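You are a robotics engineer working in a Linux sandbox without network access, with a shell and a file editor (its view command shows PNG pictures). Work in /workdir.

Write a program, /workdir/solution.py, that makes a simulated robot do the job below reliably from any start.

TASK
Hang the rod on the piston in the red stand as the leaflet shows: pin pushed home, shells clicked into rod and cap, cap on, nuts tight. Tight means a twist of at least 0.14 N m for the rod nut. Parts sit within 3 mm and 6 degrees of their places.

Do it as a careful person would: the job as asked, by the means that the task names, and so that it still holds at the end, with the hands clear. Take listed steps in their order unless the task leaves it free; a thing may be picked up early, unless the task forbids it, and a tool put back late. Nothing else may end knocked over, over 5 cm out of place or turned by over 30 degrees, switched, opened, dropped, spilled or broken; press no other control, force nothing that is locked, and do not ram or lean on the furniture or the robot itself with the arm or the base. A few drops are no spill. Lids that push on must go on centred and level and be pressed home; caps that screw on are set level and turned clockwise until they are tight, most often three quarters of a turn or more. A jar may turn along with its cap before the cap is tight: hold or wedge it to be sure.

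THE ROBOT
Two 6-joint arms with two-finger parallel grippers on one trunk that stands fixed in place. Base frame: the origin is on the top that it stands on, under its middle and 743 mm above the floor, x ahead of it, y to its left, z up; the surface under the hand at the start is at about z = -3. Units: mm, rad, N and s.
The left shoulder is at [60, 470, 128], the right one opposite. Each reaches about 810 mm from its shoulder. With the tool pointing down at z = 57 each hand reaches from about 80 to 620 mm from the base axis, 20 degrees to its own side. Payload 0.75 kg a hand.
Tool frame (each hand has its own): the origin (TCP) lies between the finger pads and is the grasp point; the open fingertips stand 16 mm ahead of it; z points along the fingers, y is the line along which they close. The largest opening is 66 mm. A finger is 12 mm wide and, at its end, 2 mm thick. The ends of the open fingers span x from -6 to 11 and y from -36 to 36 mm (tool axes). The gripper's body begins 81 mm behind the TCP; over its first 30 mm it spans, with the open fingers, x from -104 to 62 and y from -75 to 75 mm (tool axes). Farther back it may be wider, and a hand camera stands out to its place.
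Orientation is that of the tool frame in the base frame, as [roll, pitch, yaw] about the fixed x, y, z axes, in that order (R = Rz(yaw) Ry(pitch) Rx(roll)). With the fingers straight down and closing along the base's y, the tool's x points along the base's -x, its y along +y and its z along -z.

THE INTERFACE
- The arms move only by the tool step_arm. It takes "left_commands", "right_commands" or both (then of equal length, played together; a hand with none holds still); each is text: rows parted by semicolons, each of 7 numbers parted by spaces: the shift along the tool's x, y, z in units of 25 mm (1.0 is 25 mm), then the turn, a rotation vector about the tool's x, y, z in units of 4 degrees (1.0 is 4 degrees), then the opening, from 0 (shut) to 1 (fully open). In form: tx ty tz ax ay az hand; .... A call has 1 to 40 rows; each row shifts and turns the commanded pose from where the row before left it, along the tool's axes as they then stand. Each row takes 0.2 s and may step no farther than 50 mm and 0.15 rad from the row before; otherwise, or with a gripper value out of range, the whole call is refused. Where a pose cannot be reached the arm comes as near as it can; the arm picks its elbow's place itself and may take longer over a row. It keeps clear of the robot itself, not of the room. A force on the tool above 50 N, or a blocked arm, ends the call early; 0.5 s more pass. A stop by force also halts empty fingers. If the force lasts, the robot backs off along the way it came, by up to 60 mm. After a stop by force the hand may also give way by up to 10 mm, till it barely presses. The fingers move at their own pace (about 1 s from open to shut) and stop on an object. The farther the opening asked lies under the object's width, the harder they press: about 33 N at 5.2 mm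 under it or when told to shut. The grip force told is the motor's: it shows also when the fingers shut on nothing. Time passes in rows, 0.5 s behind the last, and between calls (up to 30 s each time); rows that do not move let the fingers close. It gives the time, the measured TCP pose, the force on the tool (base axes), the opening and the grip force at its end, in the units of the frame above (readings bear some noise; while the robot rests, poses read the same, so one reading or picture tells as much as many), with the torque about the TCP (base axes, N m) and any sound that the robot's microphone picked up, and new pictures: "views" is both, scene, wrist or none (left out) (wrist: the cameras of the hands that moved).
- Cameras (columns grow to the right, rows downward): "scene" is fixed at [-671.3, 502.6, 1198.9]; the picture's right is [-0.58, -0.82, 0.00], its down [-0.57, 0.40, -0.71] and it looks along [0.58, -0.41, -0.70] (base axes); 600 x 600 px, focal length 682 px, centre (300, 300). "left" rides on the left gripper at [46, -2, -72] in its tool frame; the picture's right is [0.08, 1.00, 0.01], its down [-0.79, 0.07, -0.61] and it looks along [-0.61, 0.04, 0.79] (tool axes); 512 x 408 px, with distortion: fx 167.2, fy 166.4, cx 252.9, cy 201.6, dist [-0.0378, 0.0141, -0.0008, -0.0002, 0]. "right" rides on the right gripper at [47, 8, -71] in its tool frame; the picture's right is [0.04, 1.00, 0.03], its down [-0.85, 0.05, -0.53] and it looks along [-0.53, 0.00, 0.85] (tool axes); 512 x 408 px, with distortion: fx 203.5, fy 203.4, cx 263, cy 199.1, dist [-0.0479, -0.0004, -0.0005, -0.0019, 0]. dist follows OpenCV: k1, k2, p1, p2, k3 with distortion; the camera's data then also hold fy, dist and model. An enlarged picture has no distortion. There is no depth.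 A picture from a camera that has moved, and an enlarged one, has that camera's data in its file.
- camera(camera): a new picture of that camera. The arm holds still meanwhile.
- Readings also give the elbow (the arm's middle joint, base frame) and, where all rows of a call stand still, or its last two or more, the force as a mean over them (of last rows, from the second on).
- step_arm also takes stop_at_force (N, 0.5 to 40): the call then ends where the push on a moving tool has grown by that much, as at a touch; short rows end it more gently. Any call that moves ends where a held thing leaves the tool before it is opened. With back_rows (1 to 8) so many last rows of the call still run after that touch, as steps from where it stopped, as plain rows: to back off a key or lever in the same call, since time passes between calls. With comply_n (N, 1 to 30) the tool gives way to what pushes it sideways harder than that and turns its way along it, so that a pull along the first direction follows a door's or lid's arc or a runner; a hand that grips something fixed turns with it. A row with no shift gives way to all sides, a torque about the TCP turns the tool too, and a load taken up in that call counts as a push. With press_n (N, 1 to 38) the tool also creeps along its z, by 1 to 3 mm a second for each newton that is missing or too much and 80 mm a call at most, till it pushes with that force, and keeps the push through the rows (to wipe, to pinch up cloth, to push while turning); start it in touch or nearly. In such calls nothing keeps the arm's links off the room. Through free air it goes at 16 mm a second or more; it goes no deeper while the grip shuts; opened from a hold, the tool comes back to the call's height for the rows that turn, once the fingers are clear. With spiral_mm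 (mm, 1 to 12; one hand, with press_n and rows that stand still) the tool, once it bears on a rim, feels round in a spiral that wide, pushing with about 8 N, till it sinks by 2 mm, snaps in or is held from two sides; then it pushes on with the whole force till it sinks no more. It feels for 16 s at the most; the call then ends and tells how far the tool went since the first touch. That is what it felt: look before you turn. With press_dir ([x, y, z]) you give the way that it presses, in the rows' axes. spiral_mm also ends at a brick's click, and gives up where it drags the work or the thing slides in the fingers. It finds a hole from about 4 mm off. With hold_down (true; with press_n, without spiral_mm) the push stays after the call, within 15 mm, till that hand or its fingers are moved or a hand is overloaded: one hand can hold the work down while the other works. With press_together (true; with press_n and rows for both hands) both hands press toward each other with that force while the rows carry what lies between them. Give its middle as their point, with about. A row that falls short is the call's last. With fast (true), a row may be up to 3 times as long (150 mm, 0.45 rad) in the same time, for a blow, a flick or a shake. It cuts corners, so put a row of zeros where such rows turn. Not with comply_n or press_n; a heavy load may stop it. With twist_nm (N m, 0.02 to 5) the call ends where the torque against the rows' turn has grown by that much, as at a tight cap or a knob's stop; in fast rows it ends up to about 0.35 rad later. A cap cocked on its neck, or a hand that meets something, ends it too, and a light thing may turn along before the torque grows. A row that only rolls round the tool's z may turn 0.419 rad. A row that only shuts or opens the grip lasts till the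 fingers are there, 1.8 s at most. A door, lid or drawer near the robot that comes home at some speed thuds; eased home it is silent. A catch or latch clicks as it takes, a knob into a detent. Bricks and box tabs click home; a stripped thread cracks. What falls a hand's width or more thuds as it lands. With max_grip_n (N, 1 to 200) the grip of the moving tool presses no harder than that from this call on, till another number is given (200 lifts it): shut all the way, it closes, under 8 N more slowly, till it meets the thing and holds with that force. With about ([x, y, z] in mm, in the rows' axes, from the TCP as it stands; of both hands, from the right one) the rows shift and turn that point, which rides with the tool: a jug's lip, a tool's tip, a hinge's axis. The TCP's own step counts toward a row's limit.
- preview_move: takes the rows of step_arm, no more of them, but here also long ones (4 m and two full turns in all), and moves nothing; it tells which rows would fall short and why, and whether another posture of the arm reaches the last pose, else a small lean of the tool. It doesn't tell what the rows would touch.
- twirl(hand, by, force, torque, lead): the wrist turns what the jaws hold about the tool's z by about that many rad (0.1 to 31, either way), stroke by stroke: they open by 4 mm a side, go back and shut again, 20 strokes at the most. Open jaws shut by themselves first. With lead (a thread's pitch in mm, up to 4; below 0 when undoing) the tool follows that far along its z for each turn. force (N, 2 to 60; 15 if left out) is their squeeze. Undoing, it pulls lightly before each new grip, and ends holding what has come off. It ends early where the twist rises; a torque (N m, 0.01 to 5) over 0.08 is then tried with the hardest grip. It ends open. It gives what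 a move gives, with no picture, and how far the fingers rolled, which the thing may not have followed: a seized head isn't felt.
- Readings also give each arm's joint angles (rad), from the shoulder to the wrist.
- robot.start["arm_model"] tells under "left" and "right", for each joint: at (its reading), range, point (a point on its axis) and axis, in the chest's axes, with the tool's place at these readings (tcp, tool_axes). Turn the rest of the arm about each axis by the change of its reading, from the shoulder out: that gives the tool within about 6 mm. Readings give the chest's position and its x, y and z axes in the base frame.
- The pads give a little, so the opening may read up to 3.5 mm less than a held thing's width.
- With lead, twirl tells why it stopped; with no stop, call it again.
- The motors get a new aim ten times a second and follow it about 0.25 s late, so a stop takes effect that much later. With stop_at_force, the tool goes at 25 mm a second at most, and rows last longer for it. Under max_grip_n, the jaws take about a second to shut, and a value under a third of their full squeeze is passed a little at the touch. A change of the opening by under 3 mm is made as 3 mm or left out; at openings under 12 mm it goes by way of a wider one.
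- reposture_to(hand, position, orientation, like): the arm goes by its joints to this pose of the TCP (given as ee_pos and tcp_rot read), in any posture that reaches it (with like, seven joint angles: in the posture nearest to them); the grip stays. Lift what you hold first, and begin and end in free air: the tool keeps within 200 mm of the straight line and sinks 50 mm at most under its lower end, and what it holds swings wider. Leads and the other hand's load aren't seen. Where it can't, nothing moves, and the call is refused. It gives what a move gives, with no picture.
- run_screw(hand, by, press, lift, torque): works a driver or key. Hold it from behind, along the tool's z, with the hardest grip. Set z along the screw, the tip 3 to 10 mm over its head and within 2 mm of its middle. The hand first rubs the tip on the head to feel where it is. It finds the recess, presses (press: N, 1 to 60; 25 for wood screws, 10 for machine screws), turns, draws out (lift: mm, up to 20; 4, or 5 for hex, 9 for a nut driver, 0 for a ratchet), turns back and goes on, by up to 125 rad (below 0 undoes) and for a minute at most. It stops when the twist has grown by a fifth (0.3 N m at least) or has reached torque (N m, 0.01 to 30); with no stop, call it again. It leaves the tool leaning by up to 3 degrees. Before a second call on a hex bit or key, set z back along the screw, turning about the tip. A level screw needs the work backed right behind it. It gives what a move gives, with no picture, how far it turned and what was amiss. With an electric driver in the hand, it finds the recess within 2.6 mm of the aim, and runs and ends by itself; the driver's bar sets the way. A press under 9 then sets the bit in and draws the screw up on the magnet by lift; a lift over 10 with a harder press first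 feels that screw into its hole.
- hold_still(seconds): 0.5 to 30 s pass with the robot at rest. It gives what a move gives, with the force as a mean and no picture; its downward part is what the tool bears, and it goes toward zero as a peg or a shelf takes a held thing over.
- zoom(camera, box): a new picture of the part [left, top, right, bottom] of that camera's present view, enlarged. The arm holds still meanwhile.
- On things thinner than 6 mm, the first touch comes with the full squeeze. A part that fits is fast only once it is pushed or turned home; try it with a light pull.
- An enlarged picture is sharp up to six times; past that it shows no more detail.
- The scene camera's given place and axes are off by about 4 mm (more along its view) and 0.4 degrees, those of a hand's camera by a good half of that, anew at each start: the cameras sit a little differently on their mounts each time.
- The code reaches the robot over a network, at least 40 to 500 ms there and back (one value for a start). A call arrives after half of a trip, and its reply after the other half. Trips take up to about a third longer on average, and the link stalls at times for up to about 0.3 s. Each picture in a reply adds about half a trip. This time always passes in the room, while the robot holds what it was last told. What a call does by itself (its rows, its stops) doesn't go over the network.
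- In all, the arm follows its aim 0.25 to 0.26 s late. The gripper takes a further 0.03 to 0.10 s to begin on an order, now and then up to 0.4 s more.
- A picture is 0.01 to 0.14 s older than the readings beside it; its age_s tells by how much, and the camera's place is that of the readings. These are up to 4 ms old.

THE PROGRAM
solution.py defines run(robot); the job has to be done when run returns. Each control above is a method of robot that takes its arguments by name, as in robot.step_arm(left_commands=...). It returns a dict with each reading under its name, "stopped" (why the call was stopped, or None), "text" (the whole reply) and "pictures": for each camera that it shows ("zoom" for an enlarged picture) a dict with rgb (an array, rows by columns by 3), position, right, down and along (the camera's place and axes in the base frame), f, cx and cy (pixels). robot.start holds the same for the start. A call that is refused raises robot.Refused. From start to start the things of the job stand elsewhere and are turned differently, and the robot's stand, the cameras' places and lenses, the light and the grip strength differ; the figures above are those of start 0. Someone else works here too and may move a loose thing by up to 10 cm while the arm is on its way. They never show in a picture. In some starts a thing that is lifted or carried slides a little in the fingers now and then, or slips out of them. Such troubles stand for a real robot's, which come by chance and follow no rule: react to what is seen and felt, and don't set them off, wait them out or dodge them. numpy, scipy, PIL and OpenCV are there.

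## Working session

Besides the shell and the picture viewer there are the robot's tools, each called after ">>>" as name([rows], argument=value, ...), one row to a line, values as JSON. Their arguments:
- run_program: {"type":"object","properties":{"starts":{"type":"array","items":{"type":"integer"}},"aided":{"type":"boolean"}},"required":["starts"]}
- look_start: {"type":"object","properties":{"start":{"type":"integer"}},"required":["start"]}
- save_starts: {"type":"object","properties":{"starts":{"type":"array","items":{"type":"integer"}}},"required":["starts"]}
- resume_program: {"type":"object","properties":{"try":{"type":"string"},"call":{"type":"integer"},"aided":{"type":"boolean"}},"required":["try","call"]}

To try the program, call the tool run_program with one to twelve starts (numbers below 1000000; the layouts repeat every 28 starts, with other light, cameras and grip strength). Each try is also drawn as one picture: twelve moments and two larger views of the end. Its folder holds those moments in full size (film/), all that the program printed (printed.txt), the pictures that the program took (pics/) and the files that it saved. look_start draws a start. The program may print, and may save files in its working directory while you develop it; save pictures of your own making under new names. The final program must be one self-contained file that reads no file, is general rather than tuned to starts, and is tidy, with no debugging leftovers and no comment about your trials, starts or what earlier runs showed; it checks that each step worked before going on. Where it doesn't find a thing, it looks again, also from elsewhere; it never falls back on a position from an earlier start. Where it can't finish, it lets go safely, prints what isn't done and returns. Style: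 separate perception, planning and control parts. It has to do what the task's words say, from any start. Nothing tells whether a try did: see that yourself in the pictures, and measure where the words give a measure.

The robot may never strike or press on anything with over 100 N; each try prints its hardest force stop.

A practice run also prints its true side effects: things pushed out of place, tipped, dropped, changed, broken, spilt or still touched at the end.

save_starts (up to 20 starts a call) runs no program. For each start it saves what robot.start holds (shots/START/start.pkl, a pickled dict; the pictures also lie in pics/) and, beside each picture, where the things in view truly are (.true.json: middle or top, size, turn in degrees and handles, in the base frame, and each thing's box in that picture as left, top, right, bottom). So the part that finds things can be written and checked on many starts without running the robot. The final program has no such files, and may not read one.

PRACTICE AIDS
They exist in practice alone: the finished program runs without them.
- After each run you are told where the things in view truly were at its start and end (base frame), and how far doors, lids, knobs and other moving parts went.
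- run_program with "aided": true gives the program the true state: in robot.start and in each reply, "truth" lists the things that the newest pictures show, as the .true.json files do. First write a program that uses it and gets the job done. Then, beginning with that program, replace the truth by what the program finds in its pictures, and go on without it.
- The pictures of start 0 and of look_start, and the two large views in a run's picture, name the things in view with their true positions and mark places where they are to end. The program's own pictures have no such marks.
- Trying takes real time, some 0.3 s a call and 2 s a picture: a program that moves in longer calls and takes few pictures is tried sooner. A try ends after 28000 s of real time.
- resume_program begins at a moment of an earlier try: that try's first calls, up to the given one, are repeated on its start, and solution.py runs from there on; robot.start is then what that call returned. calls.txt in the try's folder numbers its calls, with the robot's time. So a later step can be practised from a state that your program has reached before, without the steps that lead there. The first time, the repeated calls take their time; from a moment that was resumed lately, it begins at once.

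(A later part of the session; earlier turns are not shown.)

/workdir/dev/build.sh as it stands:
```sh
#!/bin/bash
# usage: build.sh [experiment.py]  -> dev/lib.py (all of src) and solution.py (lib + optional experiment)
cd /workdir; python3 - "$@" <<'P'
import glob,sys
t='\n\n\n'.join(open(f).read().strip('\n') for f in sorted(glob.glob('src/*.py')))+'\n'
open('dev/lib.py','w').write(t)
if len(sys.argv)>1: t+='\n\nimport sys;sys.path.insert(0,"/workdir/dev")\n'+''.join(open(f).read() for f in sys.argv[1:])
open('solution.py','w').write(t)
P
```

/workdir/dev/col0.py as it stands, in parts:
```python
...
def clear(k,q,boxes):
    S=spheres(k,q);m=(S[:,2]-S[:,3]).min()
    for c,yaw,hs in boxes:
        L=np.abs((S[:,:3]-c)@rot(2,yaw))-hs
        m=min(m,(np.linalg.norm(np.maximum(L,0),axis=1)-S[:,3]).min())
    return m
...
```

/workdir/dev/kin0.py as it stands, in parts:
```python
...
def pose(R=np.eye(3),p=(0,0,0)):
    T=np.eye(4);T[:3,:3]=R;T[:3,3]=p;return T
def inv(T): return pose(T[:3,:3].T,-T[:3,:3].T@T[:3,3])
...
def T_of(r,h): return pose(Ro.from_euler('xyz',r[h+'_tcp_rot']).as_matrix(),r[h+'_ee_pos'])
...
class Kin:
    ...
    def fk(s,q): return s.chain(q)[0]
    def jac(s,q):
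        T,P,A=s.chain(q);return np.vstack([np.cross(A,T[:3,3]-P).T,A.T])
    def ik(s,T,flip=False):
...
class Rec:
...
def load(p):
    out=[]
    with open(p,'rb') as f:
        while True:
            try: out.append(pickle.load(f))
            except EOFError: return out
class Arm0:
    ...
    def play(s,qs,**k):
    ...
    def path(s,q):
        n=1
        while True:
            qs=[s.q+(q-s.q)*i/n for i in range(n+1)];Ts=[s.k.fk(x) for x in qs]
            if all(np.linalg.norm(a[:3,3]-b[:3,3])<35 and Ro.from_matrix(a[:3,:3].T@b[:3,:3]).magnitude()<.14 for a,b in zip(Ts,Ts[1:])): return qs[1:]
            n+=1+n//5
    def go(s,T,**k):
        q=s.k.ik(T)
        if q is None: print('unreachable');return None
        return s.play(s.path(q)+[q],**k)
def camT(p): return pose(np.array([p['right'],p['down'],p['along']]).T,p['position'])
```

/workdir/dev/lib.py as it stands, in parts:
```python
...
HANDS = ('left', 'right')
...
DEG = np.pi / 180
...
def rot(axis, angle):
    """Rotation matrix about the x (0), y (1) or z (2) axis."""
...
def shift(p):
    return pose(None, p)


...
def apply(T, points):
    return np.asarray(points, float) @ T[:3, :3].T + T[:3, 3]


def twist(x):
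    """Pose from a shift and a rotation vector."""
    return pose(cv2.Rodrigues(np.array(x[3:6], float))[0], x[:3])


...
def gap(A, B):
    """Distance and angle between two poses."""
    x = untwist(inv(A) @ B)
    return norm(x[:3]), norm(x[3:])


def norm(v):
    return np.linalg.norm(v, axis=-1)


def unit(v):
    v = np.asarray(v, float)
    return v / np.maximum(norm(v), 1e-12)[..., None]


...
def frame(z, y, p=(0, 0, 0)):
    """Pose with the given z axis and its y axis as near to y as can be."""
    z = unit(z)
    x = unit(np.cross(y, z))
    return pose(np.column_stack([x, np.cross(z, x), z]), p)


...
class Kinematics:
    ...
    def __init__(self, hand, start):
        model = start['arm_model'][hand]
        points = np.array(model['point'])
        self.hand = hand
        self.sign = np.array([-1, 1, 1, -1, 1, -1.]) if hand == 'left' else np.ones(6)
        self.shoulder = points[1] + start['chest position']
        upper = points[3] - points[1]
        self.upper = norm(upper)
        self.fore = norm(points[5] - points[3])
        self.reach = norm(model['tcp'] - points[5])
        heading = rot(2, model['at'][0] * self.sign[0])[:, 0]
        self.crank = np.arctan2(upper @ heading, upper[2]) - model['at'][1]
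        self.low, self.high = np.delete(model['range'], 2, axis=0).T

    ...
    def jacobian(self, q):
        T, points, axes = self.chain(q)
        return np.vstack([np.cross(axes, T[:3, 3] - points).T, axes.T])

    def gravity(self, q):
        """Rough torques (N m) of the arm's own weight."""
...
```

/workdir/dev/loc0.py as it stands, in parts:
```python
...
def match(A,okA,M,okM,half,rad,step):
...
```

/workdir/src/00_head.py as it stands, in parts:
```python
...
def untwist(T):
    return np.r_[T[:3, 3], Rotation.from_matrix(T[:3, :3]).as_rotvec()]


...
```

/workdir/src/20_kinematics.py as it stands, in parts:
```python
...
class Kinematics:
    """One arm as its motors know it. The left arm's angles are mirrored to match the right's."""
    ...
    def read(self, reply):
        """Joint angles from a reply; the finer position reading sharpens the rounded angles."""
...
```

```bash
cd /workdir; cat runs/007_start4/out.txt
```

```text
[ 1 -1  1  1 -1  1] err [ 1.2 -1.8  3.2  6.8 -1.2  2.8] dp [ 1.9 -0.1  0.2] b [ 1.2 -1.8  3.2  6.8 -1.2  2.8] w [4.  7.  6.  2.  1.  2.5]
[ 1 -1  1  1 -1  1] err [-1.3 -1.2 -2.3  5.5  0.5 -1.4] dp [ 0.4 -0.6 -1.2] b [-0.1 -3.   0.9 12.3 -0.7  1.3] w [4.  7.  6.  2.  1.  2.5]
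[-1 -1 -1  1  0  0] err [-1.4 -2.   2.3 -2.  -6.  -2.1] dp [-1.1 -0.2 -0.1] b [-0.8 -5.   2.  10.3 -0.7  1.3] w [4.7 7.  4.8 2.  1.  2.5]
[-1 -1  1 -1 -1 -1] err [-0.9 -2.   2.6  3.4 -3.5 -1.2] dp [ 0.3 -0.1 -0. ] b [-1.2 -7.   3.3 12.  -4.1  0.7] w [5.2 7.  6.1 0.3 1.  3.1]

[-1  1 -1  1  0  0] err [-2.3 -5.8 -0.5  2.1 -1.1 -1.8] dp [-0.5  0.1 -2.5] b [-3.5 -9.9  2.8 13.1 -4.1  0.7] w [5.2 4.1 6.1 1.3 1.  3.1]
[-1 -1  0  1 -1 -1] err [-0.6 -5.2 -1.7 -3.   3.9 -2.7] dp [-0.6  0.9 -2.6] b [ -4.2 -12.5   2.8  10.1  -0.3  -2. ] w [5.2 6.7 6.1 1.3 1.  3.1]
[-1 -1 -1 -1  1 -1] err [ 0.8 -2.5 -1.1 -2.9 -4.2  1.6] dp [-0.6 -0.8 -1.3] b [ -3.3 -15.1   1.7   8.7  -2.4  -0.4] w [5.2 6.7 6.1 2.8 0.  3.1]

[ 1  0 -1 -1  0  1] err [ 1.5  0.  -8.  -0.2  2.3 -1.5] dp [ 0.  -1.5 -2.3] b [ -2.6 -15.1  -6.2   8.5  -2.4  -1.2] w [5.9 6.7 6.1 2.9 0.  2.4]
[ 1  0 -1  0  1  0] err [-2.8 -0.2  7.5  2.7 -0.6 -1.7] dp [0.  1.7 2.2] b [ -5.3 -15.1   1.2   8.5  -2.9  -1.2] w [5.9 6.7 6.1 2.9 0.  2.4]
[-1  0  1  1  0 -1] err [-1.  -0.6 -2.4  1.9  1.8 -1.8] dp [-0.1 -0.2 -0.9] b [ -5.8 -15.1   0.    9.5  -2.9  -2.1] w [6.4 6.7 4.9 3.9 0.  3.3]

[ 1  1 -1  1  1  1] err [ 0.1  2.2 -1.8  1.5  0.1 -3. ] dp [ 0.1 -0.6  0.3] b [ -5.8 -14.   -0.9  11.   -2.8  -5.1] w [6.4 7.8 5.8 3.9 0.  3.3]
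[ 0  1 -1  1  0 -1] err [-0.6  2.2  0.5  2.3 -1.2 -4.4] dp [ 0.1 -0.3  1. ] b [ -5.8 -12.9  -0.3  13.3  -2.8  -7.3] w [6.4 8.8 5.8 3.9 0.  5.5]
[-1  1  1  1 -1 -1] err [ 2.4  2.3  0.4 -4.7  0.2  8.6] dp [0. 0. 1.] b [ -4.6 -11.8  -0.1   8.6  -2.7  -3. ] w [ 5.3 10.   6.   3.9  0.   1.2]

[-1  1 -1 -1  1  1] err [ 2.9  1.9 -2.2  3.6  2.2  1.7] dp [ 1.7 -0.8  0.1] b [ -1.7 -10.8  -2.3  10.4  -1.6  -2.2] w [ 5.3 10.9  6.   2.1  1.1  2.1]
[-1  1 -1  1  1 -1] err [-4.3 -0.6 -1.8  2.3  0.6 -3.8] dp [-1.3  0.2 -0.8] b [ -6.  -11.4  -4.1  11.6  -1.3  -6. ] w [ 5.3 10.9  6.   3.2  1.4  2.1]
[-1  1 -1  1  1 -1] err [-2.8 -1.6  2.9  2.3 -3.4 -0.4] dp [-0.6  0.3  0.2] b [ -8.8 -12.9  -1.2  13.8  -4.8  -6.4] w [ 5.3 10.9  6.   3.2  1.4  2.1]
[-1  1 -1  1 -1 -1] err [ 4.4  1.3 -1.3 -6.4  2.5  0.1] dp [ 0.5 -0.1  0.1] b [ -4.4 -11.7  -2.5   7.4  -3.5  -6.3] w [ 5.3 10.9  6.   3.2  0.1  2.1]
[-1  1 -1 -1  1 -1] err [-0.9  4.4 -4.6  6.5  3.1  2.9] dp [ 0.6 -1.   0.4] b [-5.3 -7.2 -7.2 10.6 -2.  -3.4] w [ 5.3 10.9  6.   0.   1.7  2.1]
[-1  1 -1  1  1 -1] err [ 0.4 -2.5  2.4  3.9  0.4 -3.3] dp [ 1.2  0.3 -0.3] b [-4.8 -9.7 -4.7 12.6 -1.6 -6.7] w [ 5.3 10.9  6.   2.   1.7  2.1]
[-1  1 -1  1  1 -1] err [ 1.3 -0.5  0.1 -6.2 -1.   2.8] dp [-0.7  0.1 -0.2] b [ -3.5 -10.2  -4.7   6.5  -2.6  -3.9] w [ 5.3 10.9  6.   2.   1.7  2.1]
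[-1  1 -1 -1  0 -1] err [ 1.3 -1.1  5.9  2.1 -2.9  4.5] dp [1.2 0.4 1.3] b [ -2.2 -11.3   1.3   7.5  -2.6   0.6] w [ 5.3 10.9  6.   0.9  1.7  2.1]

[ 1  1  1 -1  0  0] err [ 1.5 10.9 -7.4 -3.4  3.6  1.4] dp [-1.2 -0.9  0.5] b [-0.8 -0.4 -6.2  4.1 -2.6  0.6] w [ 5.3 10.9  6.   0.9  1.7  2.1]
[ 1  1 -1 -1  1  0] err [-2.4 -2.3 -0.4  3.9  2.4 -0.6] dp [ 0.3  0.1 -0.6] b [-3.1 -2.7 -6.4  8.  -0.2  0.6] w [ 5.3 10.9  6.2  0.9  1.7  2.1]
[-1 -1  0  1  1  0] err [-2.3  9.9 -0.2  0.4  1.6 -1.4] dp [0.  0.7 2.2] b [-4.3  2.2 -6.4  8.2  1.5  0.6] w [6.4 6.  6.2 1.1 1.7 2.1]
[-1  1  0  0  1  0] err [ 0.1  0.4 -0.   0.1 -1.2 -2.6] dp [-0.1 -0.2  0.1] b [-4.3  2.4 -6.4  8.2  0.3  0.6] w [6.4 6.2 6.2 1.1 1.7 2.1]

[-1  0 -1  0  1 -1] err [ 4.4 -0.8  2.1 -1.5 -0.5 -3.9] dp [ 0.9 -0.1  0.4] b [ 0.2  2.4 -4.3  8.2 -0.3 -3.4] w [6.4 6.2 6.2 1.1 1.7 2.1]
[ 1 -1  1 -1  0 -1] err [ 3.5 -0.   1.5 -1.9 -0.4  1.7] dp [ 0.6 -0.   0.4] b [ 1.9  2.4 -3.5  7.2 -0.3 -1.6] w [8.1 6.2 7.  2.1 1.7 2.1]
[ 1  0  1 -1  0  1] err [-2.7 -0.5  1.3 -1.5  0.8  2.1] dp [-0.3  1.   0.2] b [-0.8  2.4 -2.2  6.5 -0.3 -0.6] w [8.1 6.2 7.  2.8 1.7 3.1]

[ 1 -1  1 -1 -1  1] err [ 1.4  0.5 -0.4 -1.7  2.7  6. ] dp [0.3 0.3 0. ] b [ 0.6  2.9 -2.6  4.8  1.1  2.4] w [8.1 6.2 7.  2.8 0.4 6.1]
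[ 1  1  0 -1  1  1] err [-4.9  0.7 -0.3  3.6  0.7 -6.3] dp [-0.3  0.4  0.1] b [-4.2  3.2 -2.6  8.4  1.4 -0.7] w [8.1 6.5 7.  2.8 0.7 3. ]
[-1  1  0  1  0 -1] err [ 8.8 -3.1  0.8 -4.6 -2.3  5.7] dp [ 0.7 -1.  -0.5] b [ 0.1  1.7 -2.6  6.1  1.4  2.1] w [3.8 5.  7.  0.5 0.7 0.1]

[ 1  1 -1 -1 -1  1] err [ 2.8 -0.8 -1.   0.   0.6 -1. ] dp [ 0.3 -0.6 -0.5] b [ 1.5  0.8 -3.1  6.1  1.7  1.6] w [5.1 5.  7.4 0.5 0.4 0. ]
[ 1 -1 -1  0  0  0] err [ 1.9 -1.5  5.3 -1.5 -6.7 -0.6] dp [0.4 0.2 1.1] b [ 3.4  0.1 -0.5  6.1  1.7  1.6] w [5.1 5.7 4.8 0.5 0.4 0. ]
[ 1 -1  1 -1 -1  0] err [ 1.6  2.9  2.3 -2.  -4.9 -0.7] dp [-0.1 -0.1  1.3] b [ 5.   1.5  0.6  4.1 -3.2  1.6] w [5.1 4.3 5.9 0.5 0.4 0. ]

[-1  1 -1 -1 -1 -1] err [ 0.1  0.1 -2.1 -1.8 -1.6  0.4] dp [-0.9 -0.5 -0.5] b [ 5.   1.6 -0.4  2.2 -4.8  1.8] w [5.1 4.3 7.  0.5 0.4 0. ]
[-1  1 -1 -1 -1 -1] err [-8.9  1.9 -3.7  2.9  4.3 -7.6] dp [-1.4  0.9 -0.5] b [-3.9  3.4 -4.1  5.1 -0.5 -5.8] w [5.1 4.3 7.  0.5 0.4 0. ]
[-1  1 -1  1  1 -1] err [ 2.  -0.7  3.1  1.9 -0.7 -2. ] dp [1.2 0.1 0.7] b [-1.9  2.7 -1.   6.  -0.9 -7.8] w [5.1 4.3 7.  1.4 0.1 0. ]
[-1  1 -1  1 -1 -1] err [-1.5 -0.1 -1.2  0.5 -0.6 -3.3] dp [-0.6 -0.2 -0.4] b [ -3.4   2.6  -2.2   6.5  -1.2 -11.1] w [5.1 4.3 7.  1.4 0.4 0. ]
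[-1  1 -1  0 -1 -1] err [-3.8 -1.9 -0.7 -0.2  0.7 -3.6] dp [-0.8  0.6 -0.7] b [ -7.2   0.6  -2.8   6.5  -0.4 -14.7] w [5.1 4.3 7.  1.4 0.4 0. ]
[-1  1 -1  0  0 -1] err [ 6.5  1.8 -1.5 -1.9  3.1 11.2] dp [ 1.  -0.8  0. ] b [-0.7  2.4 -4.3  6.5 -0.4 -3.5] w [5.1 4.3 7.  1.4 0.4 0. ]
[-1  1 -1 -1  1  1] err [ 0.9  0.1 -0.3 -2.4  3.8  5.9] dp [ 0.3  0.6 -0.1] b [ 0.2  2.5 -4.7  5.3  1.5 -0.5] w [5.1 4.3 7.  2.6 2.3 2.9]
[-1  1 -1 -1  1 -1] err [ 2.9  3.6 -2.   1.7  2.4  2.3] dp [ 0.6 -0.8  0.4] b [ 3.   6.2 -6.7  6.1  2.7  1.7] w [5.1 4.3 7.  1.8 3.5 2.9]
```

```bash
cd /workdir; cat > dev/e1.py <<'E'
from kin0 import Rec,row,Arm0
def run(robot):
    robot=Rec(robot);a=Arm0(robot,'right');rng=np.random.default_rng(1);k=Kinematics('right',robot.start)
    np.set_printoptions(precision=2,suppress=True,linewidth=200);out=open('out.txt','w')
    T=pose(np.diag([-1,1,-1.]),[200,-100,180]);q0=k.ik(T);a.play(a.path(q0))
    d=np.array([1,1,-1,1,1,1])*.02
    for name,f,kw in (('1row',lambda c,p:[c],{}),('hold3',lambda c,p:[c]*4,{}),('ramp',lambda c,p:[p+(c-p)*t for t in(.4,.7,.85,.93,.97,.99,1)],{}),('tiny',lambda c,p:[c+1e-4*(i%2) for i in range(9)],{})):
        R=[[],[]]
        for i in range(18):
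            s=(-1)**i;a.play(f(q0+s*d,q0-s*d),**kw);q=k.read(a.r);E=untwist(inv(k.fk(q0+s*d))@k.fk(q))
            R[i%2].append(np.r_[(q-q0-s*d)*1000,E[:3],E[3:]*1000])
        for r in R: print(name,'mean',np.mean(r[1:],0),'\n   std',np.std(r[1:],0,ddof=1),file=out)
        if name=='hold3': print(np.array(R[0]),file=out)
    for i in range(4):
        a.r=robot.hold_still(seconds=2);print('hold',(k.read(a.r)-q)*1000,a.r['right_wrist_force'],file=out)
E
dev/build.sh dev/e1.py
```

```text
(no output)
```

>>> run_program(starts=[4], aided=true)

```text
start 4: the program ran to its end; ended at 165 s after 77 calls; force stops 0; side effects: none; picture: runs/008_start4/film.png
truly, at the start (base frame, mm): studded rod middle [174.0, 174.0, 10.0], turned 167.0 degrees; wrist pin middle [183.0, 309.0, 21.0], turned -92.0 degrees; rod cap middle [302.0, 42.0, 15.0], turned -147.0 degrees; bearing shell middle [180.0, -243.0, 11.0], turned 28.0 degrees; bearing shell middle [172.0, -330.0, 11.0], turned -123.0 degrees; rod nut middle [347.0, -216.0, 5.0], turned 68.0 degrees; rod nut middle [244.0, -318.0, 5.0], turned 40.0 degrees; bare piston middle [181.0, -12.0, 38.0], turned 178.0 degrees; leaflet middle [495.0, 219.0, 133.0], turned -91.0 degrees
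truly, at the end (base frame, mm): studded rod middle [174.0, 174.0, 10.0], turned 167.0 degrees; wrist pin middle [183.0, 309.0, 21.0], turned -92.0 degrees; rod cap middle [302.0, 42.0, 15.0], turned -147.0 degrees; bearing shell middle [180.0, -243.0, 11.0], turned 28.0 degrees; bearing shell middle [172.0, -330.0, 11.0], turned -123.0 degrees; rod nut middle [347.0, -216.0, 5.0], turned 68.0 degrees; rod nut middle [244.0, -318.0, 5.0], turned 40.0 degrees; bare piston middle [181.0, -12.0, 38.0], turned 178.0 degrees; leaflet middle [495.0, 219.0, 133.0], turned -91.0 degrees
```

```bash
cd /workdir; cat runs/008_start4/out.txt
```

```text
1row mean [ -0.25  -0.19  10.29 -15.24  -2.07  -0.62  -2.34  -2.95   2.96  12.64 -11.6   -1.89] 
   std [2.81 3.05 5.29 2.71 3.87 2.19 0.81 0.84 0.82 1.43 2.69 2.14]
1row mean [  9.8   21.62 -10.26  -9.16   5.51   9.24   1.12   3.04   5.44  18.74  -2.17  -2.15] 
   std [1.67 3.47 4.43 1.83 2.47 2.84 0.49 0.84 0.35 1.77 2.   2.39]
hold3 mean [ -2.37  -3.28  10.51 -14.21   1.53  -2.8   -2.6   -4.04   1.79  12.95 -10.34  -1.85] 
   std [2.1  3.62 4.48 0.99 3.7  3.24 0.51 0.88 0.62 2.34 0.92 2.15]
hold3 mean [  5.53  17.35  -9.25 -10.58   7.47   4.66  -0.43   1.52   4.07  18.17  -3.93  -2.58] 
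   std [1.44 1.92 3.08 1.25 3.24 2.79 0.63 0.42 0.59 1.82 1.04 2.43]
[[  0.79  -1.25  13.04 -15.6    0.96  -0.04  -1.59  -4.07   3.36  17.23 -10.38  -2.35]
 [ -3.06  -2.04  10.71 -13.07   0.27  -4.02  -2.74  -3.79   2.34  12.73  -9.18  -2.25]
 [ -2.23  -6.23  15.9  -14.53  -3.15  -7.1   -2.45  -4.51   2.24  10.99 -11.36  -6.32]
 [ -1.1    0.52   5.5  -15.27   3.92  -0.39  -2.63  -3.09   1.81  14.43 -10.96  -0.83]
 [ -3.4   -4.15  14.22 -14.42  -3.73  -2.6   -3.08  -4.07   2.55  10.73 -11.33  -0.65]
 [  1.77   2.28   2.92 -14.98   6.65   1.53  -1.55  -2.54   1.75  16.18 -10.13  -1.73]
 [ -5.54  -5.93  11.6  -12.84   3.35  -7.35  -3.25  -5.08   1.05  12.7   -8.87  -3.1 ]
 [ -2.2   -2.19   9.25 -15.23   4.41   0.05  -2.65  -4.29   1.84  15.83 -10.4    0.74]
 [ -3.2   -8.51  13.96 -13.35   0.51  -2.54  -2.42  -4.93   0.76  10.01 -10.46  -0.7 ]]
ramp mean [ -5.84  -2.98  10.68 -12.84   1.65  -3.23  -3.62  -4.45   1.93  12.97  -8.79   1.35] 
   std [1.38 1.73 2.55 2.62 2.99 1.64 0.44 0.49 0.57 1.74 2.57 1.33]
ramp mean [ 5.35 19.69 -9.52 -4.71  8.6   2.05  0.62  1.87  4.92 19.02  2.67 -4.2 ] 
   std [1.81 1.84 2.25 1.25 2.66 3.29 0.53 0.51 0.5  1.58 1.43 2.31]
tiny mean [ -4.9   -1.88   8.84 -13.38   3.46  -4.43  -3.41  -4.24   1.82  14.19  -8.93  -0.85] 
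   std [1.34 0.75 1.86 2.42 2.98 3.09 0.75 0.24 0.31 2.09 2.43 3.1 ]
tiny mean [ 2.74 18.08 -8.45 -5.81  7.99 -1.25 -0.46  1.2   4.62 18.41  1.26 -5.03] 
   std [1.81 1.88 2.4  2.56 2.94 1.65 0.52 0.29 0.19 2.26 2.63 2.06]
hold [0. 0. 0. 0. 0. 0.] [3.4, 7.0, 1.9]
hold [0. 0. 0. 0. 0. 0.] [1.5, 6.1, 1.7]
hold [0. 0. 0. 0. 0. 0.] [2.1, 6.9, 0.9]
hold [0. 0. 0. 0. 0. 0.] [3.2, 7.6, 1.7]
```

```bash
cd /workdir
cat > src/10_view.py <<'E'
# ======================================================================================
# PERCEPTION
# ======================================================================================

class View:
    """A picture as an ideal pinhole camera sees it, with the best known pose of that camera."""

    def __init__(self, picture, T=None):
        self.rgb = picture['rgb']
        self.K = np.array([[picture['f'], 0, picture['cx'] - 0.5],
                           [0, picture.get('fy', picture['f']), picture['cy'] - 0.5], [0, 0, 1]])
        self.dist = np.array(picture.get('dist', np.zeros(5)), float)
        self.size = self.rgb.shape[1::-1]
        if self.dist.any():
            maps = cv2.initUndistortRectifyMap(self.K, self.dist, None, self.K, self.size, cv2.CV_32F)
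            self.rgb = cv2.remap(self.rgb, *maps, cv2.INTER_CUBIC)
        u, _, vt = np.linalg.svd(np.array([picture['right'], picture['down'], picture['along']]).T)
        self.told = pose(u @ vt, picture['position'])
        self.T = self.told if T is None else T
        self.blockers = []

    def project(self, points, T=None):
        local = apply(inv(self.T if T is None else T), points)
        return local[..., :2] / np.maximum(local[..., 2:], 1) * np.diag(self.K)[:2] + self.K[:2, 2]

    def holds(self, uv, margin=0):
        return np.all((uv >= margin) & (uv <= np.array(self.size) - 1 - margin), axis=-1)

    def rays(self, uv):
        """Directions of pixels in the camera's own axes."""
        xy = (np.asarray(uv, float) - self.K[:2, 2]) / np.diag(self.K)[:2]
        return np.concatenate([xy, np.ones_like(xy[..., :1])], axis=-1)

    def hit(self, uv, z, T=None):
        """Where pixels meet the level plane at height z."""
        T = self.T if T is None else T
        d = self.rays(uv) @ T[:3, :3].T
        return T[:3, 3] + d * (z - T[2, 3]) / np.minimum(d[..., 2:], -1e-3)

    def pixel_size(self, points):
        return np.maximum((points - self.T[:3, 3]) @ self.T[:3, 2], 1) / self.K[0, 0]

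    def box(self, points, most=6):
        """Zoom box round some points, in the pixels of the camera's raw picture."""
        size = np.array(self.size)
        uv = np.clip(self.project(points), 0, size)
        uv = cv2.projectPoints(self.rays(uv), np.zeros(3), np.zeros(3), self.K, self.dist)[0][:, 0]
        half = size / 2 * np.clip((np.ptp(uv, axis=0) / size).max(), 1 / most, 0.9)
        middle = np.clip((uv.min(0) + uv.max(0)) / 2, half, size - half)
        return [int(round(v)) for v in (*(middle - half), *(middle + half))]

    def logs(self):
        return np.log(self.rgb.astype(np.float32) + 12)


def blur(image, sigma):
    return cv2.GaussianBlur(image.astype(np.float32), (0, 0), sigma)


def grow(mask, radius):
    """Dilates a mask, or erodes it when the radius is negative."""
    kernel = cv2.getStructuringElement(cv2.MORPH_ELLIPSE, (2 * abs(radius) + 1,) * 2)
    return (cv2.dilate if radius > 0 else cv2.erode)(mask.astype(np.uint8), kernel) > 0


def match_patches(a, b, half, radius, step, least=0.6):
    """Pairs of (column, row) where a patch of image a is found again in image b."""
    full = [cv2.boxFilter((m != 0).astype(np.float32), -1, (2 * half + 1,) * 2) for m in (a, b)]
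    wanted = np.zeros(a.shape, bool)
    wanted[half:-half:step, half:-half:step] = True
    wanted &= (full[0] > 0.8) & (full[1] > (0.7 if radius < half else -1))
    wide = half + radius
    padded = np.pad(b, wide)
    pairs = []
    for i, j in np.argwhere(wanted):
        patch = a[i - half:i + half + 1, j - half:j + half + 1]
        if patch.std() < 0.012:
            continue
        score = cv2.matchTemplate(padded[i:i + 2 * wide + 1, j:j + 2 * wide + 1], patch, cv2.TM_CCORR_NORMED)
        _, peak, _, (u, v) = cv2.minMaxLoc(np.where(score < 0.999, score, 0))
        if peak < least or min(u, v) == 0 or max(u, v) == 2 * radius:
            continue
        c = score[v - 1:v + 2, u - 1:u + 2].tolist()
        uu, vv = c[1][0] + c[1][2] - 2 * peak, c[0][1] + c[2][1] - 2 * peak
        uv = (c[0][0] + c[2][2] - c[0][2] - c[2][0]) / 4
        du, dv = (c[1][2] - c[1][0]) / 2, (c[2][1] - c[0][1]) / 2
        det = uu * vv - uv * uv
        if det > 0.12 * (uu + vv) ** 2:
            pairs.append([j, i, j + u - radius - (vv * du - uv * dv) / det,
                          i + v - radius - (uu * dv - uv * du) / det])
    return np.array(pairs).reshape(-1, 2, 2)


class Bench:
    """A map of the chipped paint on the bench top, 1 mm a pixel, on which cameras find themselves."""

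    CORNER = np.array([-100., -620.])
    SIZE = (760, 1240)

    def __init__(self):
        self.z = 0.
        self.views = []
        self.speckle = None

    def points(self, pixels):
        xy = np.asarray(pixels, float) + self.CORNER
        return np.concatenate([xy, np.full_like(xy[..., :1], self.z)], axis=-1)

    def flatten(self, view, image, height=0., T=None):
        """An image of the view as seen from straight above, exact at a height over the bench."""
        plane = np.array([[1, 0, self.CORNER[0]], [0, 1, self.CORNER[1]], [0, 0, self.z + height], [0, 0, 1]])
        H = view.K @ inv(view.T if T is None else T)[:3] @ plane
        return cv2.warpPerspective(image, H, self.SIZE, flags=cv2.INTER_LINEAR | cv2.WARP_INVERSE_MAP)

    def coarseness(self, view, points):
        """How many mm of the bench one pixel of the view covers at these points."""
        sight = points - view.T[:3, 3]
        ahead = np.maximum(sight @ view.T[:3, 2], 1e-3) / norm(sight)
        return np.where(ahead > 0.45, view.pixel_size(points) * norm(sight) / np.abs(sight[..., 2]), 99)

    def sharpness(self, view):
        """Weight of the view at each pixel of the map; zero where it does not show the bench well."""
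        grid = np.stack(np.meshgrid(*[np.arange(4.5, n, 10) for n in self.SIZE]), axis=-1)
        coarse = cv2.resize(self.coarseness(view, self.points(grid)).astype(np.float32), self.SIZE)
        inside = self.flatten(view, np.ones(view.rgb.shape[:2], np.float32)) > 0.99
        return (inside & (coarse < 4)) / (1 + coarse ** 2)

    def pattern(self, view):
        """The view's share of the map: how much bluer each spot is than its surroundings."""
        logs = blur(view.logs(), 0.7)
        tint = self.flatten(view, logs[..., 2] - logs[..., 0])
        light = self.flatten(view, logs[..., 1])
        ok = self.sharpness(view) > 0
        if ok.sum() < 1000:
            return np.zeros_like(tint)
        paint = ok & (tint >= np.percentile(tint[ok], 80))
        ok = grow(ok & (light > np.median(light[paint]) - 0.8) & (tint > np.median(tint[paint]) - 0.7), -3)
        detail = tint - blur(tint * ok, 6) / (blur(ok, 6) + 1e-3)
        return np.clip(blur(detail * ok, 0.8), -0.15, 0.15) * ok

    def redraw(self):
        """Merges the map's views, trusting each where it agrees with the others."""
        patterns = [self.pattern(v) for v in self.views]
        weights = [self.sharpness(v) * (p != 0) for v, p in zip(self.views, patterns)]
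        total = sum(w * p for w, p in zip(weights, patterns))
        for w, p in zip(weights, patterns):
            rest = total - w * p
            agreement = blur(p * rest, 4) / np.sqrt(blur(p * p, 4) * blur(rest * rest, 4) + 1e-10)
            w *= 0.02 + np.clip(2.5 * agreement - 1.25, 0, 1)
        self.speckle = sum(w * p for w, p in zip(weights, patterns)) / (sum(weights) + np.float32(1e-9))

    def locate(self, view, doubt):
        """Corrects the view's pose, which may be off by doubt mm on the bench.

        Returns the square root of the information on that pose, or None without a match.
        """
        before, fit = view.T, None
        stages = [(2, 12, int(doubt / 2) + 1, 11, 5.), (1, 15, 5, 22, 1.5), (1, 13, 2, 15, 0.7)]
        for scale, half, radius, step, tolerance in stages if doubt > 20 else stages[::2]:
            images = [m[::scale, ::scale] for m in (self.pattern(view), self.speckle)]
            pairs = match_patches(*images, half, radius, step, 0.6 if scale == 1 else 0.45) * scale
            if len(pairs) >= 12:
                agree = cv2.findHomography(pairs[:, 0], pairs[:, 1], cv2.RANSAC, tolerance, maxIters=8000)[1]
                pairs = pairs[agree.ravel() > 0]
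            if len(pairs) < 12:
                view.T = before
                return None
            seen, points = view.project(self.points(pairs[:, 0])), self.points(pairs[:, 1])
            noise = np.hypot(0.25, 0.2 / view.pixel_size(points))[:, None]
            fit = least_squares(lambda x: ((view.project(points, view.T @ twist(x)) - seen) / noise).ravel(),
                                np.zeros(6), loss='soft_l1', x_scale=np.repeat([1, 0.005], 3))
            view.T = view.T @ twist(fit.x)
        return np.linalg.cholesky(fit.jac.T @ fit.jac + 1e-6 * np.eye(6)).T

    def adjust(self, fixed):
        """Makes all views agree. The first few share one camera, which may only tilt."""
        patterns = [self.pattern(v) for v in self.views]
        links = []
        for i, j in itertools.combinations(range(len(self.views)), 2):
            pairs = match_patches(patterns[i], patterns[j], 14, 3, 28, 0.75) if j >= fixed else []
            if len(pairs) >= 4:
                ends = [(self.views[n], self.points(pairs[:, k])) for k, n in enumerate((i, j))]
                noise = 0.1 * np.sqrt(1 + sum(self.coarseness(v, p) ** 2 for v, p in ends))
                links.append((i, j, *[v.project(p) for v, p in ends], noise[:, None]))

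        def poses(x):
            eye = shift(self.views[0].T[:3, 3])
            tilt = eye @ twist(np.r_[0, 0, 0, x[:2] * 0.007, 0]) @ inv(eye)
            steps = x[2:].reshape(-1, 6) * np.repeat([3, 0.01], 3)
            return ([tilt @ v.T for v in self.views[:fixed]]
                    + [v.T @ twist(s) for v, s in zip(self.views[fixed:], steps)])

        def residuals(x):
            T, V = poses(x), self.views
            return np.concatenate([x] + [((V[i].hit(a, self.z, T[i]) - V[j].hit(b, self.z, T[j]))[:, :2] / s).ravel()
                                         for i, j, a, b, s in links])

        start = np.zeros(2 + 6 * (len(self.views) - fixed))
        for view, T in zip(self.views, poses(least_squares(residuals, start, loss='soft_l1', max_nfev=20).x)):
            view.T = T
E
cat > src/21_calibration.py <<'E'
class Calibration:
    """Where an arm's hand and camera truly are for given joint readings, learnt from located pictures."""

    # Expected sizes of: joint offsets, joint gains, bending per N m, the camera's seat (shift, turn).
    SPREAD = np.r_[[0.015] * 3, [0.05] * 3, [0.003] * 6, [0.003] * 3, [0.01] * 3, [2.] * 3, [0.005] * 3]
    # Scatter of the joints that the model cannot explain.
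    PLAY = np.array([0.0006, 0.0005, 0.0005, 0.001, 0.001, 0.001])

    def __init__(self, kinematics, seat):
        self.kin = kinematics
        self.told_seat = seat
        self.x = np.zeros(len(self.SPREAD))
        self.samples = []

    def error(self, q, x=None):
        p = (self.x if x is None else x) * self.SPREAD
        return p[:6] + p[6:12] * q + p[12:18] * self.kin.gravity(q)

    def seat(self, x=None):
        """The camera's pose in the tool's frame."""
        return self.told_seat @ twist(((self.x if x is None else x) * self.SPREAD)[18:])

    def tool(self, q, x=None):
        return self.kin.fk(q + self.error(q, x))

    def reading(self, T):
        """The joint readings at which the tool truly has this pose, or None."""
        true = self.kin.ik(T)
        return None if true is None else true - self.error(true - self.error(true))

    def add(self, q, camera, information):
        T = self.kin.fk(q)
        axes = (T @ self.told_seat)[:3, :3].T
        J = self.kin.jacobian(q) * self.PLAY
        J = np.vstack([axes @ (J[:3] + np.cross(J[3:].T, T[:3, :3] @ self.told_seat[:3, 3]).T), axes @ J[3:]])
        scatter = J @ J.T + 4 * np.linalg.inv(information.T @ information) + np.diag(np.repeat([0.1, 3e-4], 3) ** 2)
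        self.samples.append((q, camera, np.linalg.inv(np.linalg.cholesky(scatter))))

    def residuals(self, x, remap=lambda T: T):
        seat = self.seat(x)
        return np.concatenate([x] + [w @ untwist(inv(self.tool(q, x) @ seat) @ remap(T)) for q, T, w in self.samples])

    def fit(self):
        self.x = least_squares(self.residuals, self.x, loss='soft_l1', f_scale=3, max_nfev=12).x


def tie_bench_to_arms(bench, calibrations):
    """Shifts, turns and scales the bench map so that it suits both arms' kinematics."""
    spread = np.array([10, 10, 10, 0.01, 0.01])
    n = len(Calibration.SPREAD)

    def remap(g):
        dx, dy, dz, yaw, growth = g * spread
        origin = np.array([200, 0, bench.z])
        return lambda T: (pose(rot(2, yaw), origin + [dx, dy, dz])
                          @ pose(T[:3, :3], (T[:3, 3] - origin) * (1 + growth)))

    def residuals(x):
        return np.concatenate([x[:5]] + [c.residuals(p, remap(x[:5]))
                                         for c, p in zip(calibrations, x[5:].reshape(-1, n))])

    x = least_squares(residuals, np.concatenate([np.zeros(5)] + [c.x for c in calibrations]),
                      loss='soft_l1', f_scale=3, max_nfev=25).x
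    move = remap(x[:5])
    for view in bench.views:
        view.T = move(view.T)
    for c, p in zip(calibrations, x[5:].reshape(-1, n)):
        c.x, c.samples = p, [(q, move(T), w) for q, T, w in c.samples]
    bench.z += x[2] * spread[2]
E
cat > dev/e2.py <<'E'
from kin0 import Rec,row,Arm0,T_of,camT
import col0
def run(robot):
    robot=Rec(robot);tr={}
    for t in robot.start['truth']: tr.setdefault(t['name'],t)
    lf=tr['leaflet'];ps=np.array(tr['bare piston']['centre'])
    boxes=[(np.array(lf['centre']),np.radians(lf['yaw']),np.array(lf['size'])/2),(np.array([0,0,400]),0,np.array([35,35,400])),(np.array([0,0,40]),0,np.array([50,50,40])),(ps+[0,0,15],0,np.array([45,70,58]))]
    A={h:Arm0(robot,h) for h in HANDS}
    X={h:inv(T_of(robot.start,h))@camT(robot.start['pictures'][h]) for h in A}
    for h in A:
        a=A[h];T=a.C.copy();T[2,3]=340;w=T[:2,3]-a.k.base[:2];T[:2,3]=a.k.base[:2]+unit(w)*min(norm(w),380);a.go(T)
        s=1 if h=='right' else -1
        a.play(a.path(np.array([-.5*s,-.3,1.5,0,1.9,0])))
    for x in (60,240,420):
        for y in (180,360):
            robot.tag='tile';robot.zoom(camera='scene',box=[x,y,x+180,y+180])
    for h in A:
        a=A[h];s=1 if h=='right' else -1
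        for az,r,z,lean,side,roll in ((10,260,330,0,0,0),(45,330,330,-15,0,0),(70,400,330,0,0,0),(55,450,330,5,20,90),(35,400,340,15,-20,-90),(60,300,330,20,0,160),(40,200,320,-10,10,-45)):
            R=rot(2,az*s*DEG)@rot(1,-lean*DEG)@rot(0,side*s*DEG)@np.diag([-1,1,-1.])@rot(2,roll*s*DEG)
            a.go(pose(R,[60+r*np.cos(az*DEG),-470*s+s*r*np.sin(az*DEG),z]));a.play([a.q],views='wrist')
        a.play(a.path(np.array([0,-.3,1.5,0,1.9,0])))
    def view_q(arm,X,P,az,el,D):
        d=-np.array([np.cos(el)*np.cos(az),np.cos(el)*np.sin(az),np.sin(el)]);best=None
        Ra=Rotation.align_vectors([d],[unit([-.42,0,1])])[0].as_matrix()
        for roll in np.radians(np.arange(0,360,15)):
            R=Rotation.from_rotvec(d*roll).as_matrix()@Ra;T=pose(R,P-d*D-R@X[:3,3]);q=arm.k.ik(T)
            if q is None or q[4]<.3 or abs(q[3])>2 or col0.clear(arm.k,q,boxes)<25: continue
            if min(col0.clear(arm.k,arm.q+(q-arm.q)*t,boxes) for t in np.linspace(.05,1,20))<20: continue
            c=np.abs(q-arm.q).sum()*.2+abs(q[5])*.1-.5*R[2,0]
            if best is None or c<best[0]: best=(c,q)
        return None if best is None else best[1]
    def look(h,name,P,half,az,el,D):
        a=A[h];q=view_q(a,X[h],np.array(P,float),np.radians(az),np.radians(el),D)
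        if q is None:
            up=a.C.copy();up[:3,:3]=np.diag([-1,1,-1.]);up[:3,3]=[200,-150 if h=='right' else 150,210];a.go(up)
            q=view_q(a,X[h],np.array(P,float),np.radians(az),np.radians(el),D)
        if q is None: print('no view',h,name,az,el);return
        r=a.play(a.path(q)+[q,q],views='wrist');v=View(r['pictures'][h])
        robot.tag=name;robot.zoom(camera=h,box=v.box(np.array(P)+(half+12)*np.vstack([np.eye(3),-np.eye(3)])))
    for az,el,D in[(0,88,240),(0,55,230),(-20,30,210),(-60,40,230),(-100,35,230),(-130,40,220),(180,65,230)]: look('right','stand',ps+[0,0,15],60,az,el,D)
    for n,half in(('rod cap',36),('bearing shell',24),('rod nut',12)):
        for az,el,D in[(0,88,170),(-40,50,160),(-110,50,160),(-80,30,170)]: look('right',n,tr[n]['centre'],half,az,el,D)
    for az,el,D in[(0,88,220),(0,50,200),(-70,50,200)]: look('right','nests',ps+[0,-200,-25],80,az,el,D)
    for g in (1,.6,.3,0):
        a=A['right'];a.g=g;a.play([a.q]*3,views='wrist');robot.tag='fingers';robot.zoom(camera='right',box=[128,70,384,274])
    A['right'].play(A['right'].path(np.array([0,-.3,1.5,0,1.9,0])))
    for az,el,D in[(90,60,230),(125,35,220),(60,40,230)]: look('left','stand',ps+[0,0,15],60,az,el,D)
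    for az,el,D in[(0,88,200),(90,45,200),(170,55,200),(10,60,180),(-90,65,220)]: look('left','rod',tr['studded rod']['centre'],72,az,el,D)
    for az,el,D in[(0,88,170),(-90,55,170),(-160,55,170),(-20,60,160)]: look('left','pin',tr['wrist pin']['centre'],30,az,el,D)
    A['left'].play(A['left'].path(np.array([0,-.3,1.5,0,1.9,0])))
    v=View(robot.start['pictures']['scene'])
    for n,m,half in (('bare piston','stand',85),('studded rod','rod',90),('wrist pin','pin',40),('rod cap','rod cap',40),('bearing shell','bearing shell',30),('rod nut','rod nut',20)):
        robot.tag=m;robot.zoom(camera='scene',box=v.box(np.array(tr[n]['centre'])+half*np.vstack([np.eye(3),-np.eye(3)])))
E
dev/build.sh dev/e2.py
```

```text
(no output)
```

>>> run_program(starts=[15,22], aided=true)

```text
start 15: the program ran to its end; ended at 234 s after 123 calls; force stops 0; side effects: none; picture: runs/009_start15/film.png
truly, at the start (base frame, mm): studded rod middle [182.0, 152.0, 10.0], turned -175.0 degrees; wrist pin middle [153.0, 292.0, 21.0], turned -92.0 degrees; rod cap middle [228.0, -123.0, 15.0], turned 83.0 degrees; bearing shell middle [295.0, -262.0, 10.0], turned -163.0 degrees; bearing shell middle [178.0, -241.0, 10.0], turned 135.0 degrees; rod nut middle [56.0, -311.0, 5.0], turned -26.0 degrees; rod nut middle [244.0, -60.0, 5.0], turned 42.0 degrees; leaflet middle [463.0, 177.0, 139.0], turned -83.0 degrees; bare piston middle [151.0, -28.0, 38.0], turned 178.0 degrees
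truly, at the end (base frame, mm): studded rod middle [182.0, 152.0, 10.0], turned -175.0 degrees; wrist pin middle [153.0, 292.0, 21.0], turned -92.0 degrees; rod cap middle [228.0, -123.0, 15.0], turned 83.0 degrees; bearing shell middle [295.0, -262.0, 10.0], turned -163.0 degrees; bearing shell middle [178.0, -241.0, 10.0], turned 135.0 degrees; rod nut middle [56.0, -311.0, 5.0], turned -26.0 degrees; rod nut middle [244.0, -60.0, 5.0], turned 42.0 degrees; leaflet middle [463.0, 177.0, 139.0], turned -83.0 degrees
unreachable
unreachable
no view right stand 180 65

start 22: the program ran to its end; ended at 225 s after 124 calls; force stops 0; side effects: none; picture: runs/009_start22/film.png
truly, at the start (base frame, mm): studded rod middle [317.0, 210.0, 3.0], turned -156.0 degrees; wrist pin middle [186.0, 313.0, 14.0], turned -93.0 degrees; rod cap middle [196.0, -194.0, 8.0], turned 157.0 degrees; bearing shell middle [409.0, 25.0, 3.0], turned 158.0 degrees; bearing shell middle [201.0, -306.0, 3.0], turned 167.0 degrees; rod nut middle [77.0, -354.0, -2.0], turned 138.0 degrees; rod nut middle [353.0, 29.0, -2.0], turned -143.0 degrees; bare piston middle [182.0, -7.0, 31.0], turned 177.0 degrees; leaflet middle [549.0, 293.0, 120.0], turned -91.0 degrees
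truly, at the end (base frame, mm): studded rod middle [317.0, 210.0, 3.0], turned -156.0 degrees; wrist pin middle [186.0, 313.0, 14.0], turned -93.0 degrees; rod cap middle [196.0, -194.0, 8.0], turned 157.0 degrees; bearing shell middle [409.0, 25.0, 3.0], turned 158.0 degrees; bearing shell middle [201.0, -306.0, 3.0], turned 167.0 degrees; rod nut middle [77.0, -354.0, -2.0], turned 138.0 degrees; rod nut middle [353.0, 29.0, -2.0], turned -143.0 degrees; bare piston middle [182.0, -7.0, 31.0], turned 177.0 degrees; leaflet middle [549.0, 293.0, 120.0], turned -91.0 degrees
unreachable
unreachable
```

```bash
cd /workdir; cat > dev/t6.py <<'E'
import sys,time,pickle;sys.path.insert(0,'/workdir/dev')
from lib import *
from kin0 import load
np.set_printoptions(precision=2,suppress=True,linewidth=200)
run=sys.argv[1];L=load(run+'/log.pkl');st=L[0][3];t0=time.time()
B=Bench();B.z=-5.;K={h:Kinematics(h,st) for h in HANDS}
C={h:Calibration(K[h],inv(K[h].fk(K[h].read(st)))@View(st['pictures'][h]).told) for h in HANDS}
B.views=[View(r['pictures']['zoom']) for n,t,k,r in L if n=='zoom' and t=='tile'];nf=len(B.views);B.redraw()
W=[(i,h,r) for i,(n,t,k,r) in enumerate(L) for h in HANDS if h in r['pictures'] and n!='start']
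S=[]
for i,h,r in W[:14]:
    q=K[h].read(r);c=C[h];v=View(r['pictures'][h],c.tool(q)@c.seat());T0=v.T
    inf=B.locate(v,100 if not c.samples else 50)
    if inf is None: print(i,h,'fail');continue
    c.add(q,v.T,inf/5);c.fit();B.views.append(v);S.append((h,q,v,inf))
print('t',time.time()-t0)
for it in range(2):
    T0=[v.T for v in B.views];B.adjust(nf);print('adj',time.time()-t0,np.max([gap(a,v.T) for a,v in zip(T0,B.views)],0)*[1,1000])
for c in C.values(): c.samples=[]
for h,q,v,inf in S: C[h].add(q,v.T,inf)
tie_bench_to_arms(B,list(C.values()));B.redraw();print('z',B.z,'scene',untwist(inv(B.views[0].told)@B.views[0].T)*[1,1,1,57,57,57],time.time()-t0)
cv2.imwrite('view/a.png',np.clip(128+B.speckle.T*900,0,255).astype(np.uint8))
out={};E={h:[] for h in HANDS};S2=[]
for i,h,r in W[14:]:
    q=K[h].read(r);c=C[h];v=View(r['pictures'][h],c.tool(q)@c.seat());inf=B.locate(v,15)
    if inf is None: print(i,h,'fail');continue
    Tm=v.T@inv(c.seat());T=c.tool(q);E[h].append(np.r_[Tm[:3,3]-T[:3,3],untwist(inv(T)@Tm)[3:]*1000]);out[i]=(h,v,q);S2.append((h,q,v,inf))
for h in HANDS: print(h,'pred err mean',np.mean(E[h],0),'std',np.std(E[h],0),'\n  x',C[h].x)
for h,q,v,inf in S2: C[h].add(q,v.T,inf)
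B.views+=[s[2] for s in S2]
tie_bench_to_arms(B,list(C.values()));print('z',B.z,'scene',untwist(inv(B.views[0].told)@B.views[0].T)*[1,1,1,57,57,57],time.time()-t0)
for h in HANDS:
    c=C[h];e=np.array([np.r_[(T@inv(c.seat()))[:3,3]-c.tool(q)[:3,3],untwist(inv(c.tool(q)@c.seat())@T)[3:]*1000] for q,T,w in c.samples])
    print(h,'fit std',e.std(0),'chi',c.residuals(c.x)[24:].std(),'\n  x',c.x)
Z={}
for i,(n,t,k,r) in enumerate(L):
    if n=='zoom' and t!='tile':
        if k['camera']=='scene': Z.setdefault(t,[]).append(View(r['pictures']['zoom'],B.views[0].T))
        elif i-1 in out:
            v=View(r['pictures']['zoom'],out[i-1][1].T);v.full=out[i-1][1];v.reply={a:b for a,b in L[i-1][3].items() if a!='pictures'};Z.setdefault(t,[]).append(v)
B.views=B.views[:-len(S2)]
pickle.dump((B,C,Z,st['truth']),open(run+'/geo.pkl','wb'))
E
python3 dev/t6.py runs/009_start15; python3 dev/t6.py runs/009_start22
```

```text
t 7.1742894649505615
adj 16.468342304229736 [14.83  9.43]
adj 23.03017234802246 [0.79 1.33]
z -0.33061777012120785 scene [-3.15 -0.16  8.81 -0.4   0.44  0.31] 25.73278260231018
left pred err mean [-0.26 -0.33  0.51  0.03 -0.51  1.35] std [0.47 0.61 0.4  2.69 2.08 1.49] 
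  x [ 0.1  -0.18 -0.04 -0.32 -0.65 -0.26 -0.12  0.13  0.13  0.03 -0.28  0.03  0.   -0.03 -0.14  0.04  0.07  0.07 -1.08 -0.21 -1.13 -0.19 -0.11  0.02]
right pred err mean [ 0.52  0.14  0.04  0.59 -0.28 -1.23] std [0.61 0.38 0.39 1.75 1.38 1.61] 
  x [-0.4   0.01 -0.09  0.02 -0.09  0.89  0.03  0.04 -0.09 -0.05 -0.28 -0.04 -0.   -0.01 -0.21  0.32 -0.23 -0.08 -0.98 -0.14  0.9   0.7   0.2   0.38]
z -0.6767075869864834 scene [-3.37 -0.19  8.45 -0.4   0.43  0.29] 35.60404968261719
left fit std [0.39 0.34 0.35 1.49 1.59 0.98] chi 0.9000849661045616 
  x [ 0.14 -0.3   0.18 -0.31 -0.72 -0.27  0.51 -0.01 -0.21 -0.67  0.14  0.12  0.   -0.01 -0.04 -0.38 -0.12 -0.42 -0.82 -0.09 -1.34 -0.21 -0.22 -0.08]
right fit std [0.19 0.28 0.27 1.11 1.41 1.34] chi 0.6859256900006905 
  x [-0.25  0.2  -0.28  0.01 -0.14  0.89 -0.13  0.76 -0.17 -0.17 -0.04 -0.01  0.   -0.1   0.08  0.04 -0.17 -0.26 -1.1  -0.    0.62  0.75  0.28  0.45]
t 6.576180696487427
adj 14.245991945266724 [6.68 4.49]
adj 20.802892923355103 [0.53 1.13]
z -6.005991977658436 scene [-0.07  0.07 -5.05 -0.12  0.09 -0.06] 23.06074047088623
left pred err mean [-1.02 -0.92  0.9   0.42 -1.85  3.63] std [0.69 0.81 0.83 4.22 3.8  2.33] 
  x [-0.24 -0.29  0.76 -0.32 -0.77  1.93 -0.79  0.34 -0.4  -0.13 -0.48 -0.   -0.   -0.22 -0.9   0.24  0.07  0.2   0.7  -0.4  -1.08  0.53 -0.23 -0.07]
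right pred err mean [-0.07 -1.05  0.63  2.34 -1.8   0.01] std [0.6  0.51 0.51 3.25 3.94 2.53] 
  x [-0.8  -0.37  0.21  0.43 -0.18 -0.24  0.01  0.07 -0.53 -0.04 -0.14  0.07 -0.    0.01  0.07  0.15  0.22  0.05  0.62  0.35 -0.65 -0.01 -0.35 -0.38]
z -6.748881693062977 scene [ 0.17  0.06 -5.27 -0.12  0.05 -0.1 ] 34.609349727630615
left fit std [0.69 0.79 0.73 2.84 2.8  2.61] chi 2.047057679475839 
  x [-0.16 -0.17  0.83 -0.31 -0.84  1.94  0.59  2.81 -1.1  -1.59 -0.48 -0.13  0.   -0.49 -0.2  -0.31 -0.13  0.66  0.75 -0.28 -1.5   0.6  -0.34 -0.15]
right fit std [0.37 0.31 0.26 2.15 2.05 1.75] chi 0.7624110660013643 
  x [-0.66 -0.1   0.99  0.42 -0.2  -0.24 -0.51  0.27 -1.45  0.14 -0.8  -0.11 -0.   -0.15 -0.26 -0.11 -0.44 -0.29  0.76  0.67 -1.1  -0.05 -0.39 -0.43]
```

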